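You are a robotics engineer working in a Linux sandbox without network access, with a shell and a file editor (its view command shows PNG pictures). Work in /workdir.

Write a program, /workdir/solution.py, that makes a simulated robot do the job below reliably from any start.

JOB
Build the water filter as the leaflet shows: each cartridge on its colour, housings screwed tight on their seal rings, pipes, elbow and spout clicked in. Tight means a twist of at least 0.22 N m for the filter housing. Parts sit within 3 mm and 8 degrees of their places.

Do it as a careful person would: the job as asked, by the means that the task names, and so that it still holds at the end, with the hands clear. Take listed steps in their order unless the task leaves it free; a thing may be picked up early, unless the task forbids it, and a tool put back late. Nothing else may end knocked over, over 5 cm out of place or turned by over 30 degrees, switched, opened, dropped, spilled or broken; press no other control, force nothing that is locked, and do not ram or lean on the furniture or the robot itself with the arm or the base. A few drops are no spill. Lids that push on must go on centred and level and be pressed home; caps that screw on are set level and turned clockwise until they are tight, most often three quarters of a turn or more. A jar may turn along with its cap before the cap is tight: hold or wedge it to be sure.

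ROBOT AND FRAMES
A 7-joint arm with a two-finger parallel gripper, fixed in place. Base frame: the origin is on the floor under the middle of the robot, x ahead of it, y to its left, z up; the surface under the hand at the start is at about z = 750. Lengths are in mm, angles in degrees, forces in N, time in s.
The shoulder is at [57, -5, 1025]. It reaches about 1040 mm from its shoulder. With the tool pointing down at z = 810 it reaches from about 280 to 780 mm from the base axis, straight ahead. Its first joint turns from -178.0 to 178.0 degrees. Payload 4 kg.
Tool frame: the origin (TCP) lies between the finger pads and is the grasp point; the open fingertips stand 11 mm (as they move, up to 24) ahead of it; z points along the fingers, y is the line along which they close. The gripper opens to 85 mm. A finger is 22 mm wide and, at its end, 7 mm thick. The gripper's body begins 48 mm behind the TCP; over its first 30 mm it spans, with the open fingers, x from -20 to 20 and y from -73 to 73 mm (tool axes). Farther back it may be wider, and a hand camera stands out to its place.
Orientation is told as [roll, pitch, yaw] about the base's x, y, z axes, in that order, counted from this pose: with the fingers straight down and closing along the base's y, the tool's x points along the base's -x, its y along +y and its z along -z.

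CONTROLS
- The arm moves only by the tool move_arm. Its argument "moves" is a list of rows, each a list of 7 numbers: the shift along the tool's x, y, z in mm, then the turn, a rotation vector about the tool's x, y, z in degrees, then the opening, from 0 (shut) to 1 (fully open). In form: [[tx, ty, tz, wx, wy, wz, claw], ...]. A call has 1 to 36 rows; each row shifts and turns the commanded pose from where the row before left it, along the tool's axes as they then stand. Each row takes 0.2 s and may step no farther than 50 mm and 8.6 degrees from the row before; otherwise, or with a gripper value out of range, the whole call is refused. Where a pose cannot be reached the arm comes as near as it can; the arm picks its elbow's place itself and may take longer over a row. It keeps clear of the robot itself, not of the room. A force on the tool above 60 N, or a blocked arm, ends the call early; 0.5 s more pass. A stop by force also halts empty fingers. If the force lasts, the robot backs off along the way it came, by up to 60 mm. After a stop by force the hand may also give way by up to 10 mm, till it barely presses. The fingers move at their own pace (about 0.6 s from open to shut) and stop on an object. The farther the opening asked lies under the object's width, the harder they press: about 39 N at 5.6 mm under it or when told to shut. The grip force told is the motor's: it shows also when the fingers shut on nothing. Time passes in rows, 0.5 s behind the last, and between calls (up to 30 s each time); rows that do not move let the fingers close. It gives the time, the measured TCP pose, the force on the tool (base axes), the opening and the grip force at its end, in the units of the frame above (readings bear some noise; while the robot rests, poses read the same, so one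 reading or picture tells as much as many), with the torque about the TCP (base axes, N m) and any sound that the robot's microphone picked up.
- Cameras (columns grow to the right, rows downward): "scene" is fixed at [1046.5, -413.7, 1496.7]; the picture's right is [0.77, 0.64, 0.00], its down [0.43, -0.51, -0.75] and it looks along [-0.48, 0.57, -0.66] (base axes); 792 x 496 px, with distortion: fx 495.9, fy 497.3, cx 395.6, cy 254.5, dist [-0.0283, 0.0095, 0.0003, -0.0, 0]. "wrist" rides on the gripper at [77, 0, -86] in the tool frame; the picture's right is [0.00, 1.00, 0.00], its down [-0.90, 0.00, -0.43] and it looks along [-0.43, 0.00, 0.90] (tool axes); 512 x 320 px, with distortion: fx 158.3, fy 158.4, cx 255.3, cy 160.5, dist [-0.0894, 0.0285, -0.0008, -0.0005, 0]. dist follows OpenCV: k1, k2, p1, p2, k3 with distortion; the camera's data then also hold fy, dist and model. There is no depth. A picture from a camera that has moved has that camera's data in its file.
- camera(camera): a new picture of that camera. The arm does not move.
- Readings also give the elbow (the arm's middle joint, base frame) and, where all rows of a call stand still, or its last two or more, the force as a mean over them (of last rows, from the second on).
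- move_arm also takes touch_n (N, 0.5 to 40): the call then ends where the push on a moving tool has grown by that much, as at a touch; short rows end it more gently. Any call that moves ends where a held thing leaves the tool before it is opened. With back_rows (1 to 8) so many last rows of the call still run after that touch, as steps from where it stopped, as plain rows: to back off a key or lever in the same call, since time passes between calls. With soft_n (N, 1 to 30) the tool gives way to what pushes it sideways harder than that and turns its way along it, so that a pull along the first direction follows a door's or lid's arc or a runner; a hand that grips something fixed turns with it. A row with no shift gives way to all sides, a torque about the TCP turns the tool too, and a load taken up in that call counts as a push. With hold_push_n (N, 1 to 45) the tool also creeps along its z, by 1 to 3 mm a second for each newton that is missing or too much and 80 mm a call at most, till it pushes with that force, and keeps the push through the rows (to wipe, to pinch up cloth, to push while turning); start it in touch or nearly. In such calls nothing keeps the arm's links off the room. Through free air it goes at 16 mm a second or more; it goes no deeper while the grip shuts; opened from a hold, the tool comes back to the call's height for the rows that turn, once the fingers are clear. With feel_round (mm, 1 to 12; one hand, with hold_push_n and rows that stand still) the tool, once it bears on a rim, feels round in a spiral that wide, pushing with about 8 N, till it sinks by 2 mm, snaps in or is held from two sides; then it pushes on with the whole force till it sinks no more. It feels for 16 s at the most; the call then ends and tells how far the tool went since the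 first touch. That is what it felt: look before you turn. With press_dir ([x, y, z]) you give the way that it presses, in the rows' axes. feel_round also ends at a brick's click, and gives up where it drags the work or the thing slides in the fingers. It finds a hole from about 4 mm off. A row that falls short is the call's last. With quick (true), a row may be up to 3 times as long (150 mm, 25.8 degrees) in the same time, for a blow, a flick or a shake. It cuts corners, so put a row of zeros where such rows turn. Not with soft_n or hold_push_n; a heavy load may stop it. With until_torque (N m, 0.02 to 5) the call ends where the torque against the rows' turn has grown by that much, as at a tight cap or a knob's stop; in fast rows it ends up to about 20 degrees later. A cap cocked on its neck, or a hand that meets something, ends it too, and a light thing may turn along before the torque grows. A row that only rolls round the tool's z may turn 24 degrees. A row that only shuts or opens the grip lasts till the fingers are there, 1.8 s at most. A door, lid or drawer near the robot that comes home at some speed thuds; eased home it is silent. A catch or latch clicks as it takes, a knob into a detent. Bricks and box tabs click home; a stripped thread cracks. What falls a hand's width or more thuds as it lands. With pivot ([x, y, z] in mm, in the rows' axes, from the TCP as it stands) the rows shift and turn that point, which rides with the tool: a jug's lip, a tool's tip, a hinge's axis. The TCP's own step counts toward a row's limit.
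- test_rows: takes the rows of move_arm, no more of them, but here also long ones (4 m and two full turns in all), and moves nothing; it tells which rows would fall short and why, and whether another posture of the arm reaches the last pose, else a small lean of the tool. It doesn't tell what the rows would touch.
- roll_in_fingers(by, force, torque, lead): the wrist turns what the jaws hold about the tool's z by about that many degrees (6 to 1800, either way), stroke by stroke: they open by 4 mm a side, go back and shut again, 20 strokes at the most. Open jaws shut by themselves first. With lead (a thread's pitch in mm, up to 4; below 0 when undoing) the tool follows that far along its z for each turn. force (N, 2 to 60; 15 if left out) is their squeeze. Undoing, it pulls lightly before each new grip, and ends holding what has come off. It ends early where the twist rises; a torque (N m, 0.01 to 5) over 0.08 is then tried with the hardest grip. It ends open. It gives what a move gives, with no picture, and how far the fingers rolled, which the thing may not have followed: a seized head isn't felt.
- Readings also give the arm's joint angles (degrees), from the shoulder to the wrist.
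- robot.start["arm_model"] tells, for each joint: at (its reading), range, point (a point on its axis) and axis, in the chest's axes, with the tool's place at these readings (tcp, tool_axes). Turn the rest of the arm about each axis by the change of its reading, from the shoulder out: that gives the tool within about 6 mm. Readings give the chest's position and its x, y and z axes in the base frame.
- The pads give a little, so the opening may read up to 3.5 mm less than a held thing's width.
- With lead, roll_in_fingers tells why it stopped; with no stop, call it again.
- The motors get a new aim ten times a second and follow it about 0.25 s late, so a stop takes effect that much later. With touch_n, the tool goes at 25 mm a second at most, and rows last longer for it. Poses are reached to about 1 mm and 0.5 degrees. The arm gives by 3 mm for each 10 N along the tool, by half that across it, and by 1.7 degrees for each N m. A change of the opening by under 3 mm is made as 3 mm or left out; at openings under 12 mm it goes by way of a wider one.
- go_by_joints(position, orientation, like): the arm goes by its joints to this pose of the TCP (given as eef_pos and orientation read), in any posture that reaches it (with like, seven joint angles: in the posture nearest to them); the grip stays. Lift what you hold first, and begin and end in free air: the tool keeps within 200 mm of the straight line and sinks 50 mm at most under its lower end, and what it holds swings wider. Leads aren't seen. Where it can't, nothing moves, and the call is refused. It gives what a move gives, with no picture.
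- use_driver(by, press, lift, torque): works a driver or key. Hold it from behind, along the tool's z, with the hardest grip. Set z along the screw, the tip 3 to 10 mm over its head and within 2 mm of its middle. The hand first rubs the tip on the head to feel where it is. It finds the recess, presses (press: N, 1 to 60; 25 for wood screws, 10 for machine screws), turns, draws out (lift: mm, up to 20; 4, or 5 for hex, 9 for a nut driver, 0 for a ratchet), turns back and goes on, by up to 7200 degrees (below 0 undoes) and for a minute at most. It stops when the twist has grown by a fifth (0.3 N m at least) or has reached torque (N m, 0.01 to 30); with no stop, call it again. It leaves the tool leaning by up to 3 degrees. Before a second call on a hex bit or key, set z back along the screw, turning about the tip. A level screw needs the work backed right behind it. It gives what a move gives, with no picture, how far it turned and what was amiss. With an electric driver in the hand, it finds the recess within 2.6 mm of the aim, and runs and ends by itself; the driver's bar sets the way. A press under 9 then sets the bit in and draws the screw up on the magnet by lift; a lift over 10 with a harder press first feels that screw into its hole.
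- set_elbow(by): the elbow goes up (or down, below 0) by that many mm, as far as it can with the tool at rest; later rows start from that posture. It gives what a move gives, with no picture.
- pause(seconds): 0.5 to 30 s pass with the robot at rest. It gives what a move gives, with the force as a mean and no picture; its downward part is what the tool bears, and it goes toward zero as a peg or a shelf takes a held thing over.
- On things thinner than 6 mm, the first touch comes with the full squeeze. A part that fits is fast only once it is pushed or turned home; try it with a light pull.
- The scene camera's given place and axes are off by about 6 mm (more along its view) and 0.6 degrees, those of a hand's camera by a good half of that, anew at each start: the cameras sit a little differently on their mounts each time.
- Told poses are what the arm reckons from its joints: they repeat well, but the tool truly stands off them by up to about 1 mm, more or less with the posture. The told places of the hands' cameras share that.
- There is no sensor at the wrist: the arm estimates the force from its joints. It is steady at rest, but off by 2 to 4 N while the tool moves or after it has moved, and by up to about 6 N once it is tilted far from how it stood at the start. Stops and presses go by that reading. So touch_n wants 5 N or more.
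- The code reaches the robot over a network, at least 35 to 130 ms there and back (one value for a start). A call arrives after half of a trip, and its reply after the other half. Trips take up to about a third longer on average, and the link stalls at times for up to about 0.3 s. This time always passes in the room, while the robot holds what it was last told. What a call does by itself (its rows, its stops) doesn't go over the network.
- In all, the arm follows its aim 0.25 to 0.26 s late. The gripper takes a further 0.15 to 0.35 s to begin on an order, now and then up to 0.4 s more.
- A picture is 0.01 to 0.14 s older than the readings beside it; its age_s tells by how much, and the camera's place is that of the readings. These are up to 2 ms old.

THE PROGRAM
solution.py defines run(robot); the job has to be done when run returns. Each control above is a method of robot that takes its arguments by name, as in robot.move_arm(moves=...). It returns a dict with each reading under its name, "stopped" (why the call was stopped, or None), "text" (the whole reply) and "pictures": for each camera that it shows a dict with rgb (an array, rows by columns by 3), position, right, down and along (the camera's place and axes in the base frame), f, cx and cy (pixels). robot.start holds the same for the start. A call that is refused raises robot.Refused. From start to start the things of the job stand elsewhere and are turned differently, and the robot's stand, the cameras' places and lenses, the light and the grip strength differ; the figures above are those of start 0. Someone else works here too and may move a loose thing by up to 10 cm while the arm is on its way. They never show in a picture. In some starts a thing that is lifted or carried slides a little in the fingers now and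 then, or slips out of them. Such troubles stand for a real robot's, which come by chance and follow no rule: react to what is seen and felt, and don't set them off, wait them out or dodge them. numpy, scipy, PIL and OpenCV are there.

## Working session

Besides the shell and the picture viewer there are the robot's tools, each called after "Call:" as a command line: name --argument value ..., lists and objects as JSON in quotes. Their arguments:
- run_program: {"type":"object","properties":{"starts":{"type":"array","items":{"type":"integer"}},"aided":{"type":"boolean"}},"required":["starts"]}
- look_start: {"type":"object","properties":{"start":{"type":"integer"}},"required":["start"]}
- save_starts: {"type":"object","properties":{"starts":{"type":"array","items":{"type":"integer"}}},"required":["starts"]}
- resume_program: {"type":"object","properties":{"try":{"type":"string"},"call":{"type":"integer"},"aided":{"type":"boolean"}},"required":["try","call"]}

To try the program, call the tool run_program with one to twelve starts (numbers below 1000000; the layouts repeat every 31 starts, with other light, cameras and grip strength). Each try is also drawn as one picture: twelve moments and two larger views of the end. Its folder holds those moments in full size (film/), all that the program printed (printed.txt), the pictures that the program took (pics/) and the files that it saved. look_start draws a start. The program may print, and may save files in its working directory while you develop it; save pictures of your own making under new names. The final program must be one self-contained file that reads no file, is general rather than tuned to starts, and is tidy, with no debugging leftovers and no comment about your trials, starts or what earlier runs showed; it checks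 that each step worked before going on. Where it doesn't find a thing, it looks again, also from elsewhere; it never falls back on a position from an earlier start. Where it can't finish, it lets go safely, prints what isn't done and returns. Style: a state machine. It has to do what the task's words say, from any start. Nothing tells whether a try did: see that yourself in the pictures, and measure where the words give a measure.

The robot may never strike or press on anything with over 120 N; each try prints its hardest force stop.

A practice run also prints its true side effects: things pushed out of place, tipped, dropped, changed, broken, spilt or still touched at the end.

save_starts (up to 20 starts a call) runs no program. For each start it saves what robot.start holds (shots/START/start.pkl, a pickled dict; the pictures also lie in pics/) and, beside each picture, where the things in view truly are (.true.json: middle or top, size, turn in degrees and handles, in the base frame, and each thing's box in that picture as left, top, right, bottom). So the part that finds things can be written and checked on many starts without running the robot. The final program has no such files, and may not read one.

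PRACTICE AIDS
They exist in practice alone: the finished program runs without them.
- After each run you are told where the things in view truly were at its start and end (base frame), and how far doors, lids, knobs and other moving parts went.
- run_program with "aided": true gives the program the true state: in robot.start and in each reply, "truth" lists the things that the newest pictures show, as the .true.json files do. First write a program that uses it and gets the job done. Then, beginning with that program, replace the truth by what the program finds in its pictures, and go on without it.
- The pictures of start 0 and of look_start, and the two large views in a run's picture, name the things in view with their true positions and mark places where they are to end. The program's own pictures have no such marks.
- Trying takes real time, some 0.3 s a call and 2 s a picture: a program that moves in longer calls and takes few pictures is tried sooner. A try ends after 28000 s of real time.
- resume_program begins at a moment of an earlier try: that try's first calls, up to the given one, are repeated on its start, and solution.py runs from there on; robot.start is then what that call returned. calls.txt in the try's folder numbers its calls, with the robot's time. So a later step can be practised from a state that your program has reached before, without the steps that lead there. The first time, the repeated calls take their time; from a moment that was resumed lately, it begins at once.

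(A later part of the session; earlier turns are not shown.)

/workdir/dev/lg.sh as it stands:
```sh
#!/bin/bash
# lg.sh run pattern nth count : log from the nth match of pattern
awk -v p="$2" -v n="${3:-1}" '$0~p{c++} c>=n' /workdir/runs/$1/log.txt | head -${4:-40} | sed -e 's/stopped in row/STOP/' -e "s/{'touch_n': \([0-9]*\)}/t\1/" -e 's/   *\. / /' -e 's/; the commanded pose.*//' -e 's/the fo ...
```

```bash
cd /workdir; grep -n "PRINT\|^[0-9|]* [A-Z_]* [0-9]" runs/014_start22/log.txt | awk '{print $1,$2,$3}' | sed 's/^[0-9]*://' | tail -42 | tr '\n' ';'; echo; dev/lg.sh 014_start22 "SEAT 0" 7 200 | grep -v "view\|paus\|base " | awk '/NEXT_STEP 1/{exit}{print}' | cut -c1-120 | tail -62
```

```text
925|1452 SEAT 0;971|1523 PRINT SEAT:;971|1523 RECOVER 0;975|1534 SET_DOWN 0;987|1546 SURVEY 0;1073|1658 NEXT_STEP 0;1073|1658 LOCATE 0;1080|1696 PLAN 0;1080|1696 PICK 0;1091|1713 CARRY 0;1096|1723 SEAT 0;1108|1736 CHECK 0;1114|1742 PRESS 0;1135|1771 PRINT PRESS:;1135|1771 RECOVER 0;1136|1772 SURVEY 0;1222|1876 NEXT_STEP 0;1222|1876 CHECK 0;1228|1911 NEXT_STEP 1;1228|1911 LOCATE 1;1235|1920 PLAN 1;1235|1920 PICK 1;1245|1932 CARRY 1;1250|1943 SEAT 1;1266|1960 CHECK 1;1271|1963 NEXT_STEP 2;1271|1963 LOCATE 2;1278|1970 PLAN 2;1278|1970 PICK 2;1287|1982 CARRY 2;1291|1988 SEAT 2;1305|2003 CHECK 2;1310|2006 SCREW 2;1350|2096 PRINT SCREW:;1350|2096 RECOVER 2;1351|2098 SURVEY 2;1437|2210 NEXT_STEP 2;1437|2210 CHECK 2;1443|2248 SCREW 2;1512|2410 NEXT_STEP 3;1512|2410 INSPECT 3;1514|2414 PRINT The;
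1142|1780 move 3  p [366.8 560.2 953.2] F [1.5 0.8 -2.0] Mz 0.19 w 84.8   
1145|1783 move 7  p [511.6 489.8 969.2] F [0.1 0.4 0.9] Mz 0.08 w 84.8   
1148|1786 move 9  p [390.6 370.6 969.2] F [1.9 -0.6 0.0] Mz 0.07 w 84.8   
1151|1789 move 5  p [506.8 257.8 970.4] F [0.3 0.1 -0.4] Mz 0.10 w 84.8   
1154|1792 move 3  p [581.4 347.6 952.6] F [0.6 -1.6 -1.5] Mz 0.19 w 84.8   
1157|1794 move 4  p [694.4 244.3 953.9] F [-0.3 0.2 -1.8] Mz 0.19 w 84.8   
1160|1797 move 4  p [624.4 145.8 969.1] F [0.2 0.6 -0.7] Mz 0.12 w 84.8   
1163|1799 move 4  p [690.1 28.2 953.0] F [1.5 -0.6 -0.8] Mz 0.13 w 84.8   
1166|1802 move 4  p [755.8 128.3 943.2] F [0.8 -1.4 -0.9] Mz 0.25 w 84.8   
1168|1803  atseat 0.94/174 [-0.2 0.8 1.7 1.1 3.0 0.0]
1168|1803  search housing ['[701.1 49.9 815.9]', '[748.2 149.9 816.1]', '[840.3 201.7 816.4]'] 
1168|1803  search sediment cartridge [] MISSING
1168|1803  search carbon cartridge [] MISSING
1168|1803  search mineral cartridge ['[266.9 480.2 802.5]'] 
1168|1803  search seal ring ['[717.1 325.7 792.6]', '[470.6 330.2 763.9]', '[536.6 263.8 764.3]'] 
1168|1803  search pipe ['[548.4 550.7 772.0]', '[457.5 462.5 771.7]'] 
1168|1803  search elbow ['[296.9 376.1 755.9]'] 
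1168|1803  search spout ['[927.7 239.4 760.3]'] 
1168|1803  search sediment cartridge [] MISSING
1168|1803  search carbon cartridge [] MISSING
1168|1803  search sediment cartridge [] MISSING
1168|1803  search carbon cartridge [] MISSING
1168|1803  search sediment cartridge [] MISSING
1168|1803  search carbon cartridge [] MISSING
1169|1826 move 6  p [747.2 -105.0 912.4] F [0.5 -0.6 -0.6] Mz 0.23 w 84.8   
1172|1829 move 4  p [809.5 -9.2 915.4] F [0.3 -1.8 -1.6] Mz 0.42 w 84.8   
1175|1832 move 4  p [893.6 110.1 914.4] F [2.0 -0.5 -2.5] Mz 0.16 w 84.8   
1178|1835 move 5  p [796.9 253.3 913.0] F [0.8 -0.9 -1.6] Mz 0.24 w 84.8   
1181|1838 move 4  p [694.2 133.1 914.0] F [0.9 -0.4 -1.0] Mz 0.23 w 84.8   
1184|1841 move 3  p [628.1 41.0 920.8] F [-0.2 0.7 -0.6] Mz 0.10 w 84.8   
1187|1844 move 5  p [507.9 151.4 918.5] F [0.3 -0.5 0.4] Mz 0.09 w 84.8   
1190|1847 move 6  p [615.4 254.0 918.7] F [0.7 -0.4 0.1] Mz 0.15 w 84.8   
1193|1849 move 5  p [722.0 373.9 913.6] F [1.3 -1.0 -0.8] Mz 0.23 w 84.8   
1196|1852 move 4  p [609.6 479.5 914.6] F [1.2 -0.4 -0.4] Mz 0.36 w 84.8   
1199|1855 move 4  p [500.3 365.6 919.9] F [0.7 -0.8 -1.1] Mz 0.23 w 84.8   
1202|1858 move 6  p [391.7 260.8 919.9] F [0.7 -1.4 0.6] Mz 0.06 w 84.8   
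1205|1860 move 4  p [281.4 372.7 919.2] F [0.2 -1.3 -0.2] Mz 0.28 w 84.8   
1208|1863 move 6  p [386.6 478.2 918.4] F [0.9 -0.6 -1.1] Mz 0.09 w 84.8   
1211|1866 move 4  p [501.4 589.1 913.1] F [1.6 0.5 -0.6] Mz 0.15 w 84.8   
1214|1869 move 5  p [340.0 699.1 915.1] F [2.8 -0.5 -1.3] Mz 0.45 w 84.8   
1217|1872 move 8  p [238.1 631.9 919.3] F [0.9 0.3 0.0] Mz 0.03 w 84.8   
1220|1875 move 6  p [135.2 523.4 919.6] F [0.4 -0.2 -0.4] Mz 0.07 w 84.8   
1222|1876  atseat 0.95/203 [0.2 0.5 1.0 1.4 1.9 0.0]
1222|1876  search housing ['[748.5 149.6 816.0]', '[701.0 50.0 815.5]', '[840.1 201.3 816.3]'] 
1222|1876  search sediment cartridge [] MISSING
1222|1876  search carbon cartridge [] MISSING
1222|1876  search mineral cartridge ['[267.2 479.9 802.9]'] 
1222|1876  search seal ring ['[717.1 325.2 791.9]', '[470.7 329.8 764.7]', '[536.6 263.4 764.9]'] 
1222|1876  search pipe ['[548.2 550.2 771.5]', '[457.2 462.6 771.5]'] 
1222|1876  search elbow ['[297.2 376.1 756.1]'] 
1222|1876  search spout ['[927.4 239.6 759.6]'] 
1222|1876  search sediment cartridge [] MISSING
1222|1876  search carbon cartridge [] MISSING
1222|1876  search sediment cartridge [] MISSING
1222|1876  search carbon cartridge [] MISSING
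1222|1876  search sediment cartridge [] MISSING
1222|1876  search carbon cartridge [] MISSING
1222|1876 NEXT_STEP 0 seal ring real 2008
1222|1876 CHECK 0 seal ring real 2008
1223|1907 move 13  p [609.6 376.7 913.9] F [1.3 -0.9 -0.1] Mz 0.17 w 84.8   
1226|1910 move 5  p [682.6 212.9 912.7] F [1.3 0.1 -2.1] Mz 0.22 w 84.8   
1228|1911  atseat 0.95/101 [-0.0 0.7 1.6 -0.0 1.7 0.0]
```

```bash
cd /workdir; f(){ awk -F'|' -v a=$2 -v b=$3 '$1>=a && $1<=b' runs/$1/log.txt | grep -v "view\|paus" | sed -e 's/stopped in row/STOP/' -e "s/{'touch_n': \([0-9]*\)}/t\1/" -e 's/   *\. / /' -e 's/; the commanded pose.*//' -e 's/the force on the tool changed by as much as was asked/touch/' -e 's/^\([0-9]*\)|[0-9]*/\1/' | cut -c1-${4:-130}; }; declare -f f > dev/f.sh; f 014_start22 1084 1135;  f 014_start22 1250 1265 | grep -v base
```

```text
1084 move 7 t15 p [617.1 172.5 833.8] F [1.0 -1.6 -0.8] Mz 0.21 w 20.7   
1086  measure seal ring 1.00/330 moved [0.0 -0.4 -0.0] at [604.4 196.3 766.1] up [0.0, 0.0, 1.0]
1086  near 0.99/131 [-0.3 -0.3 -0.7]
1087 move 1  p [619.5 174.7 803.0] F [0.3 -1.0 -0.4] Mz 0.21 w 20.7   
1088 move 3 t9 p [618.8 174.4 790.1] F [1.0 -0.9 -0.8] Mz 0.18 w 20.7   
1089 move 1  p [618.8 174.4 790.2] F [1.0 -1.0 -0.8] Mz 0.15 w 6.7   
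1091 move 3  p [618.6 174.4 809.3] F [0.7 0.0 -0.7] Mz -0.02 w 6.7   
1091 CARRY 0 seal ring real 1848
1093  inhand 0.99/90   [-0.9 0.5 0.1 0.5 -1.3 -1.0]
1094 move 5  p [617.9 174.1 926.9] F [0.7 -1.1 0.0] Mz 0.18 w 6.7   
1095 move 17  p [675.7 303.2 925.0] F [0.2 0.3 -0.6] Mz 0.21 w 6.7   
1096 move 6 t15 p [694.2 312.4 852.8] F [-0.3 -0.2 0.6] Mz 0.19 w 6.7   
1096 SEAT 0 seal ring real 1856
1098  inhand 0.91/94   [-0.8 0.5 0.8 -2.5 -0.5 -0.9]
1098  base 0.75/64 [0.19, -0.2, 0.08, -0.0, -0.03, -0.31]
1099 move 3 t9 p [693.2 311.0 840.5] F [1.1 -0.7 0.1] Mz 0.15 w 6.7   
1101  inhand 0.96/94   [-0.9 0.5 0.8 -2.6 -0.5 -0.9]
1101  base 0.68/54 [-0.07, -0.42, 0.06, -0.01, -0.05, 0.23]
1102 move 2 t9 p [693.1 310.9 835.8] F [0.6 -1.1 0.6] Mz 0.21 w 6.7   
1104 move 3  p [693.4 310.5 833.4] F [0.3 -1.1 1.1] Mz 0.14 w 6.7   
1105 move 3  p [693.4 310.6 831.6] F [-0.3 -1.3 3.7] Mz 0.15 w 6.7   
1106 move 3  p [693.4 310.7 831.6] F [-0.2 -1.1 3.3] Mz 0.18 w 6.7   
1107 move 1  p [693.2 310.9 830.0] F [0.2 -0.8 1.1] Mz 0.11 w 26.9   
1108 move 4  p [691.1 310.3 874.8] F [0.7 0.1 -1.0] Mz 0.11 w 26.9   
1108 CHECK 0 seal ring real 1868
1111 move 2  p [690.9 310.3 924.6] F [0.8 -0.4 -0.2] Mz 0.14 w 26.9   
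1112 move 14  p [682.9 212.2 926.0] F [1.0 -1.0 -0.6] Mz 0.19 w 26.9   
1114  base 0.75/301 [0.07, 0.54, -0.1, -0.05, 0.03, 0.08]
1114  atseat 1.00/140 [-1.0 0.6 8.9 13.1 15.7 0.1]
1114 PRESS 0 seal ring real 1873
1115 move 1  p [682.8 212.5 925.6] F [1.1 -0.6 -0.3] Mz 0.18 w 50.7   
1116 move 6  p [716.6 324.9 922.7] F [0.7 -0.8 0.1] Mz 0.21 w 50.7   
1117 move 3 t15 p [716.5 324.8 880.1] F [1.4 -1.1 0.2] Mz 0.16 w 50.7   
1118 move 7 t9 p [723.1 329.6 835.4] F [0.1 0.8 -0.1] Mz 0.26 w 51.2   
1119 move 1  p [723.3 328.3 835.3] F [0.2 0.1 -0.3] Mz 0.22 w 50.7   
1121 move 3  p [723.6 329.0 834.2] F [0.6 -0.3 1.9] Mz 0.20 w 51.2   
1122 move 3  p [723.3 329.3 829.1] F [-0.3 0.7 1.8] Mz 0.24 w 51.2   
1123 move 3  p [723.8 329.3 827.8] F [0.1 0.4 2.2] Mz 0.27 w 51.2   
1124 move 3  p [722.8 329.1 823.5] F [0.5 -0.9 -0.7] Mz 0.21 w 50.7   
1125 move 3  p [722.8 329.1 820.0] F [0.1 -0.6 -0.5] Mz 0.27 w 50.7   
1126 move 3  p [723.0 329.1 818.1] F [0.5 -1.2 1.2] Mz 0.32 w 50.7   
1127 move 3  p [723.0 329.2 817.9] F [-0.7 -1.8 5.1] Mz 0.32 w 51.2   
1128 move 3  p [723.0 329.2 817.7] F [-2.0 -1.7 8.3] Mz 0.34 w 51.5   
1129 move 3  p [723.6 328.6 817.4] F [-2.5 -2.2 11.2] Mz 0.26 w 50.7   
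1130 move 3  p [723.6 328.5 817.3] F [-2.1 -2.1 14.0] Mz 0.28 w 51.2   
1131 move 4  p [723.4 329.0 817.7] F [2.4 0.2 7.0] Mz 0.26 w 50.1   
1132 move 3  p [723.5 329.0 817.8] F [2.0 -0.0 3.8] Mz 0.26 w 50.1   
1133 move 3  p [723.1 328.5 818.1] F [2.4 0.6 2.3] Mz 0.28 w 50.1   
1134 move 1  p [723.0 328.5 818.0] F [2.3 0.8 2.4] Mz 0.28 w 50.1   
1135 move 1  p [722.2 327.5 822.2] F [0.3 -0.3 -0.4] Mz 0.12 w 50.1 STOP 1: the held thing left the tool
1135 PRINT PRESS: a move ended early: STOP 1: the held thing left the tool
1135 RECOVER 0 seal ring real 1903
1250 move 6 t15 p [710.6 323.1 920.7] F [1.0 0.0 -1.6] Mz 0.16 w 38.9   
1250 SEAT 1 mineral cartridge real 2047
1252  inhand 0.60/71 loose 0.68  [0.2 -0.1 1.1 -0.4 -1.8 -0.1]
1253 move 3 t9 p [711.7 322.7 911.0] F [0.6 -1.1 -2.0] Mz 0.16 w 38.9   
1255  inhand 0.68/72 loose 0.72  [0.2 -0.2 1.2 0.1 -1.0 -0.0]
1256 move 2 t9 p [711.8 322.8 904.9] F [0.9 -0.5 -2.0] Mz 0.12 w 38.9   
1258 move 3  p [711.2 322.6 902.2] F [0.0 -0.2 -1.7] Mz 0.10 w 38.9   
1259 move 3  p [710.8 322.4 901.7] F [-1.4 -1.0 1.7] Mz 0.09 w 38.9   
1260 move 3  p [711.0 322.7 894.7] F [0.5 -0.9 -1.8] Mz 0.11 w 38.9   
1261 move 3  p [711.0 322.6 893.0] F [0.8 -0.8 -1.8] Mz 0.14 w 38.9   
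1262 move 3  p [711.0 322.5 889.6] F [0.8 -0.0 -0.7] Mz 0.18 w 38.9   
1263 move 3  p [710.9 322.5 887.7] F [1.2 -0.4 1.4] Mz 0.22 w 38.9   
1264 move 3  p [710.9 322.4 887.8] F [1.8 -0.1 0.8] Mz 0.23 w 38.9   
1265 move 1  p [710.9 322.4 887.7] F [1.4 -0.2 0.1] Mz 0.22 w 58.8   
```

```bash
cd /workdir; . dev/f.sh; f 014_start22 1285 1351 | grep -v base;  f 014_start22 1443 1512 | grep "until\|atseat"
```

```text
1285 move 1  p [694.5 50.7 888.8] F [-0.8 -1.0 3.3] Mz 0.15 w 34.7   
1287 move 3  p [693.9 49.9 905.1] F [-0.3 -0.3 -1.6] Mz 0.00 w 34.7   
1287 CARRY 2 housing real 2081
1289  inhand 1.00/62   [1.2 -0.1 1.3 0.2 -0.6 0.1]
1290 move 6  p [693.8 49.1 1035.4] F [-0.3 -0.2 -1.3] Mz 0.28 w 34.7   
1291 move 11  p [710.0 323.0 1035.3] F [1.0 -0.3 -1.8] Mz 0.19 w 34.7   
1291 SEAT 2 housing real 2086
1293  inhand 0.95/59   [0.9 -0.1 1.6 0.3 -0.2 0.1]
1294 move 2 t9 p [710.9 322.0 1031.0] F [1.2 -0.4 -2.1] Mz 0.24 w 34.7   
1295 move 8 t9 p [711.0 323.2 956.9] F [0.4 0.2 -1.7] Mz 0.20 w 34.7   
1297  inhand 0.97/59   [0.9 -0.0 1.8 0.8 -0.1 0.3]
1298 move 3 t9 p [710.5 322.7 947.6] F [0.2 -0.9 -2.0] Mz 0.10 w 34.7   
1300  inhand 1.00/61   [1.1 -0.3 1.8 -0.1 -0.5 -0.0]
1301 move 2 t9 p [710.8 321.7 942.9] F [0.5 0.7 -2.0] Mz -0.04 w 34.7   
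1303 move 3  p [709.9 321.9 938.6] F [-0.5 0.1 -2.8] Mz -0.02 w 34.7   
1304 move 1  p [709.9 321.8 940.1] F [0.3 0.6 -1.9] Mz 0.04 w 54.3   
1305 move 4  p [696.3 313.9 981.7] F [1.1 -0.4 -1.6] Mz 0.24 w 54.3   
1305 CHECK 2 housing real 2100
1308 move 3  p [682.5 211.9 922.1] F [0.9 0.6 -1.4] Mz 0.29 w 54.3   
1310  atseat 0.93/134 [0.4 0.3 9.8 1.0 -0.2 0.0]
1310 SCREW 2 housing real 2103
1311 move 1  p [682.5 212.3 922.1] F [0.9 0.7 -1.4] Mz 0.27 w 44.5   
1312 move 8  p [707.7 315.6 965.9] F [0.8 0.0 -2.0] Mz 0.19 w 44.5   
1313 move 5 t9 p [716.4 320.6 935.3] F [0.6 -1.3 0.1] Mz 0.18 w 44.5   
1314 move 1  p [716.1 320.3 938.2] F [-0.5 -1.5 3.4] Mz 0.23 w 34.7   
1315 move 15 {'until_torque': 0.4} p [712.1 328.0 937.1] F [-0.3 -2.5 9.0] Mz 0.28 w 34.7   
1316 move 1  p [712.2 327.9 937.1] F [0.5 -1.2 -0.0] Mz 0.25 w 43.7   
1317 move 16  p [716.2 320.5 933.7] F [0.4 -0.1 3.7] Mz 0.17 w 44.8   
1318 move 1 t9 p [716.3 320.5 933.6] F [-1.1 -0.2 2.4] Mz 0.17 w 44.5   
1319 move 1  p [716.5 319.4 937.8] F [-1.8 -1.6 6.1] Mz 0.09 w 34.7   
1320 move 15 {'until_torque': 0.4} p [711.5 328.7 936.9] F [-4.1 -3.8 10.5] Mz 0.21 w 34.7   
1321 move 1  p [711.5 328.6 936.8] F [-0.6 -1.1 -1.1] Mz 0.21 w 44.5   
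1322 move 16  p [716.8 321.1 933.3] F [-1.9 -0.3 7.1] Mz 0.14 w 45.1   
1323 move 1 t9 p [716.9 321.1 933.3] F [-1.6 0.9 4.5] Mz 0.15 w 45.1   
1324 move 1  p [716.8 319.6 937.9] F [-2.8 -0.7 7.4] Mz 0.19 w 34.7   
1325 move 15 {'until_torque': 0.4} p [712.2 328.8 936.9] F [-4.4 -2.1 14.4] Mz -0.07 w 34.7   
1326 move 1  p [712.7 329.0 936.0] F [-0.4 -0.6 -0.3] Mz 0.05 w 44.5   
1327 move 16  p [716.7 320.2 932.9] F [-1.2 -0.2 6.5] Mz 0.07 w 45.6   
1328 move 1 t9 p [716.8 320.3 932.9] F [-1.3 0.1 4.5] Mz 0.10 w 45.1   
1329 move 1  p [716.9 318.9 937.7] F [-1.6 -1.4 7.6] Mz 0.17 w 34.4   
1330 move 15 {'until_torque': 0.4} p [711.9 329.1 936.9] F [-2.6 -2.2 14.5] Mz 0.17 w 34.4   
1331 move 1  p [711.8 329.1 936.9] F [0.1 -0.7 -0.5] Mz 0.17 w 44.5   
1332 move 16  p [717.1 320.2 932.4] F [-2.7 -1.1 9.1] Mz 0.14 w 45.9   
1333 move 1 t9 p [717.1 320.2 932.5] F [-2.1 -0.8 6.2] Mz 0.14 w 45.9   
1334 move 1  p [717.3 318.8 937.9] F [-1.8 -1.4 8.7] Mz 0.25 w 34.4   
1335 move 15 {'until_torque': 0.4} p [711.8 329.5 936.6] F [-1.9 -2.6 15.1] Mz 0.33 w 34.4   
1336 move 1  p [711.7 329.5 936.5] F [-0.7 -1.9 -0.9] Mz 0.30 w 44.5   
1337 move 16  p [717.3 319.4 932.3] F [-0.1 -1.2 10.6] Mz 0.11 w 45.6   
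1338 move 1 t9 p [717.4 319.4 932.3] F [0.0 -1.8 7.6] Mz 0.09 w 45.6   
1339 move 1  p [717.5 318.1 937.5] F [-0.1 -3.4 9.9] Mz 0.24 w 34.4   
1340 move 15 {'until_torque': 0.4} p [711.0 330.0 936.6] F [-1.3 -1.7 15.5] Mz 0.19 w 34.4   
1341 move 1  p [711.0 330.0 936.5] F [-0.8 -0.5 -1.4] Mz 0.18 w 44.5   
1342 move 16  p [717.3 318.9 932.1] F [1.5 -3.0 10.1] Mz 0.06 w 45.9   
1343 move 1 t9 p [717.6 319.0 932.2] F [1.4 -3.7 6.3] Mz 0.12 w 45.6   
1344 move 1  p [717.5 317.8 937.3] F [1.2 -4.3 8.6] Mz 0.23 w 34.4   
1345 move 15 {'until_torque': 0.4} p [710.8 330.9 936.2] F [-0.6 -4.0 16.7] Mz 0.23 w 34.4   
1346 move 1  p [710.8 330.7 936.0] F [0.7 -1.6 -0.6] Mz 0.22 w 44.5   
1347 move 16  p [717.6 319.0 931.9] F [1.3 -2.7 9.8] Mz 0.02 w 46.5   
1348 move 1 t9 p [717.8 319.2 932.0] F [0.7 -5.2 6.3] Mz 0.03 w 45.9   
1349 move 1  p [717.5 318.8 934.9] F [1.8 -4.9 7.4] Mz 0.08 w 41.2   
1350 move 1  p [717.5 317.9 937.6] F [0.7 -0.7 -1.7] Mz 0.13 w 44.5   
1350 PRINT SCREW: the fingers did not close on the cap
1350 RECOVER 2 housing real 2219
1351 move 3  p [714.3 316.4 949.5] F [0.3 0.3 -0.6] Mz 0.15 w 44.5   
1351 SURVEY 2 housing real 2219
1443  atseat 0.79/174 [-0.7 0.3 10.0 1.3 0.5 0.0]
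1449 move 17 {'until_torque': 0.4} p [711.6 331.9 937.4] F [-7.2 -3.5 7.7] Mz 0.25 w 33.9   
1454 move 17 {'until_torque': 0.4} p [711.3 333.5 937.2] F [-9.6 -1.0 10.4] Mz 0.20 w 33.6   
1459 move 17 {'until_torque': 0.4} p [710.9 334.7 937.1] F [-7.0 -0.7 8.4] Mz 0.23 w 33.9   
1464 move 17 {'until_torque': 0.4} p [711.5 334.6 936.8] F [-3.0 -1.4 6.6] Mz 0.32 w 34.7   
1469 move 17 {'until_torque': 0.4} p [712.2 333.6 936.7] F [3.3 1.1 3.9] Mz 0.27 w 33.9   
1474 move 17 {'until_torque': 0.4} p [712.6 332.8 935.8] F [5.9 2.7 2.8] Mz 0.38 w 33.9   
1479 move 17 {'until_torque': 0.4} p [712.7 332.8 935.1] F [4.2 2.2 1.6] Mz 0.30 w 34.4   
1484 move 17 {'until_torque': 0.4} p [712.3 332.8 934.6] F [2.1 0.4 -1.1] Mz 0.31 w 34.7   
1489 move 17 {'until_torque': 0.4} p [712.7 332.0 935.4] F [5.8 2.6 1.7] Mz 0.14 w 34.7   
1494 move 17 {'until_torque': 0.4} p [713.3 331.8 936.1] F [3.2 1.0 4.4] Mz 0.28 w 33.9   
1499 move 17 {'until_torque': 0.4} p [712.4 332.2 935.5] F [1.1 -1.2 2.3] Mz 0.37 w 33.9   
1504 move 17 {'until_torque': 0.4} p [710.8 329.3 936.7] F [-0.8 -0.9 1.0] Mz 0.03 w 34.7 STOP 16: the torque grew by the amount a
1512  atseat 0.75/165 [0.0 0.6 1.1 1.3 0.0 0.0]
```

```bash
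cd /workdir && wc -l src/*.py dev/*.py && cat dev/mk.sh dev/hooks.py dev/v1.py dev/f.sh
```

```text
    92 src/a_head.py
   114 src/b_shape.py
    46 src/c_parts.py
   220 src/d_view.py
   100 src/d_w_search.py
    65 src/e_hand.py
   235 src/f_arm.py
   127 src/g_kinds.py
   198 src/h_scene.py
   239 src/i_plan.py
    92 src/j_move.py
   473 src/k_machine.py
    11 dev/cam.py
    57 dev/e1.py
    63 dev/e2.py
    29 dev/e3.py
     7 dev/ed.py
    21 dev/geo2.py
    13 dev/geo3.py
    34 dev/geo4.py
    36 dev/geo_base.py
    58 dev/geo_parts.py
    28 dev/geolib.py
    83 dev/hooks.py
    39 dev/lib.py
    19 dev/lv.py
     8 dev/mont.py
     4 dev/short.py
     9 dev/show.py
    30 dev/survey.py
    14 dev/t.py
    15 dev/t1.py
    35 dev/t2.py
    13 dev/t3.py
    14 dev/t4.py
     9 dev/t5.py
     7 dev/truth.py
    21 dev/tsearch.py
     4 dev/v1.py
    48 dev/x2.py
     8 dev/x4.py
    68 dev/x_head.py
    12 dev/xmini.py
  2818 total
#!/bin/bash
cd /workdir; cat src/[a-z]_*.py dev/hooks.py "$@" > solution.py; python3 -m py_compile solution.py


# ======== development hooks (not part of the final program)
import pickle,time,builtins,os,traceback,functools
np.set_printoptions(precision=1,suppress=True,linewidth=220)
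LOG=open('log.txt','w'); os.makedirs('v',exist_ok=True); G={'n':0,'t':0,'B':None,'tr':[],'t0':time.time()}
START=int(os.getcwd().split('start')[-1].split('_')[0])
def log(*a): builtins.print('%d|%.0f'%(G.get('calls',0),G['t']),*a,file=LOG,flush=True)
def print(*a):
    log('PRINT',*a); G['tr'].append(('%d:'%len(G['B'].done))+' '.join(map(str,a))[:90])
def f1(v): return '['+' '.join('%.1f'%x for x in v)+']'
def dump_scene(name):
    b=G['B']; sc=b.scene
    pickle.dump(dict(base=sc.base,tray=sc.tray,leaflet=sc.leaflet,ground=sc.ground,things=[(KINDS.index(t.kind),t.pose,t.mounted) for t in sc.things],part=sc.things.index(b.part) if b.part in sc.things else None,done=[sc.things.index(t) for t in b.done],
        order=[KINDS.index(s.kind) for s in b.steps or []],white=b.eye.white,correction=b.eye.correction,told_mount=b.eye.told_mount,kin=b.arm.kinematics.__dict__),open(f'v/{name}.pkl','wb'))
class Spy:
    def __init__(s,r): s._r=r
    def __getattr__(s,n):
        f=getattr(s._r,n)
        if n in('start','Refused'): return f
        def g(**k):
            r=f(**k); G['calls']=G.get('calls',0)+1
            if n!='camera':
                G['t']=r['t']; o={a:b for a,b in k.items() if a not in('moves','position','orientation','like','press_dir','seconds')}
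                log('   .',n[:4],len(k.get('moves',[])),o or '','p',f1(r['eef_pos']),'F',f1(r.get('mean force',r['wrist_force'])),'Mz %.2f w %.1f'%(r['wrist_torque'][2],r['grip_width']),r['stopped'] or '',r.get('heard',''),
                    [l for l in r['text'].split('\n') if 'fe' in l or 'short' in l] if 'feel_round' in k or 'short' in r['text'] else '')
            return r
        return g
def wrap_(cls,name,after):
    f=getattr(cls,name)
    @functools.wraps(f)
    def g(s,*a,**k):
        r=f(s,*a,**k); after(s,r,*a,**k); return r
    setattr(cls,name,g)
def saved(s,v):
    G['n']+=1; v.n=G['n']; d={k:getattr(v,k) for k in('told','pose','tool','width','rgb','focus','centre','lens','white')}; b=G['B']
    d['state']=G.get('state'); d['base']=b.scene.base; d['things']=[(KINDS.index(t.kind),t.pose) for t in b.scene.things]; d['part']=b.scene.things.index(b.part) if b.part in b.scene.things else None
    if b.mover.load: d['load']=(KINDS.index(b.mover.carried.kind),b.grip)
    pickle.dump(d,open('v/%d.pkl'%v.n,'wb')); log('  view',v.n)
wrap_(Eye,'look',saved)
wrap_(Eye,'calibrate',lambda s,r,*a:log(' cal',untwist(s.correction)))
wrap_(Scene,'measure',lambda s,r,t,*a,**k:(t is G['B'].part or r.support<.55 or k) and log(' measure',t.kind.name,'%.2f/%d'%(r.support,r.sought),'moved',f1(apply(r.pose,t.kind.shape.middle)-t.middle),'at',f1(apply(r.pose,t.kind.shape.middle)),'up',np.round(r.pose[2,:3],2).tolist()))
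wrap_(Scene,'refit_base',lambda s,r,*a,**k:log(' base %.2f/%d'%(r.support,r.sought),np.round(untwist(inverse(s.base)@r.pose),2).tolist()))
wrap_(Scene,'search',lambda s,r,k,*a:log(' search',k.name,[f1(t.middle) for t in s.loose(k)],'MISSING'*s.missing(k)))
wrap_(Builder,'seen_at_seat',lambda s,r,*a:log(' atseat %.2f/%d'%(r.support,r.sought),f1(s.offset(a[0],r.pose))))
_refit=Scene.refit
def refit(s,t,views,slack=(3,3,2,6,6,6),*a):
    r=_refit(s,t,views,slack,*a)
    if slack[0]==0.7: log(' near %.2f/%d'%(r.support,r.sought),f1(apply(r.pose,t.kind.shape.middle)-t.middle))
    return r
Scene.refit=refit
_fp=fit_pose
def fit_pose(shape,guess,views,slack,*a,**k):
    r=_fp(shape,guess,views,slack,*a,**k)
    if slack is HELD or slack is SLID: G.setdefault('fits',[]).append((r.support,r.sought))
    return r
_ex=Builder.examine_load
def ex(s):
    g=s.grip; G['fits']=[]; v=_ex(s); P=shift(0,0,fingertip(s.arm.width)-6); F=G['fits']
    log(' inhand %.2f/%d'%F[0],'loose %.2f'%max(F[1:])[0] if F[1:] else '','SLID' if g is not s.grip else '',f1(untwist(inverse(P)@s.mover.load.pose@inverse(g)@P))); return v
Builder.examine_load=ex
def planned(s,tr,*a):
    dump_scene('plan%d'%G['n'])
    if tr.thing is None: return log(' plan NONE')
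    A=tr.thing.pose@tr.twin@tr.grasp.pose; B=tr.place.pose@tr.grasp.pose
    log(' plan',tr.thing.kind.name,'seat yaw %d'%wrap(bearing(tr.place.pose[:3,0])-bearing(s.scene.base[:3,0])) if tr.place.seat else 'park','cost %.1f w%d gc%.1f lean %d>%d'%(tr.cost,tr.grasp.width,tr.grasp.cost,angle_between(A[:3,2],-Z),angle_between(B[:3,2],-Z)),'r %d>%d'%(np.hypot(*A[:2,3]),np.hypot(*B[:2,3])))
wrap_(Planner,'plan',planned)
for st in State:
    if hasattr(Builder,st.name.lower()):
        def mk(n,f):
            def g(s):
                G['state']=n; log(n.upper(),len(s.done),s.step.kind.name if s.steps and len(s.done)<len(s.steps) else '','real %d'%(time.time()-G['t0']))
                if n=='next_step':
                    dump_scene('step%d'%len(s.done))
                    if 'hook' in G and G['hook'](s): return State.END
                return f(s)
            return g
        setattr(Builder,st.name.lower(),mk(st.name.lower(),getattr(Builder,st.name.lower())))
def run(robot):
    b=G['B']=Builder(Spy(robot))
    try: b.run()
    except Exception: log(traceback.format_exc()); builtins.print(traceback.format_exc()[-600:])
    builtins.print('done %d t=%d real=%d'%(len(b.done),G['t'],time.time()-G['t0']),' | '.join(G['tr']))
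def hook(s):
    if len(s.steps)==13 and not s.done:
        s.steps=[s.steps[i] for i in {0:(0,3,6,9),22:(5,8,11),6:(2,12),16:(12,2)}[START]]
G['hook']=hook
f () 
{ 
    awk -F'|' -v a=$2 -v b=$3 '$1>=a && $1<=b' runs/$1/log.txt | grep -v "view\|paus" | sed -e 's/stopped in row/STOP/' -e "s/{'touch_n': \([0-9]*\)}/t\1/" -e 's/   *\. / /' -e 's/; the commanded pose.*//' -e 's/the force on the tool changed by as much as was asked/touch/' -e 's/^\([0-9]*\)|[0-9]*/\1/' | cut -c1-${4:-130}
}
```

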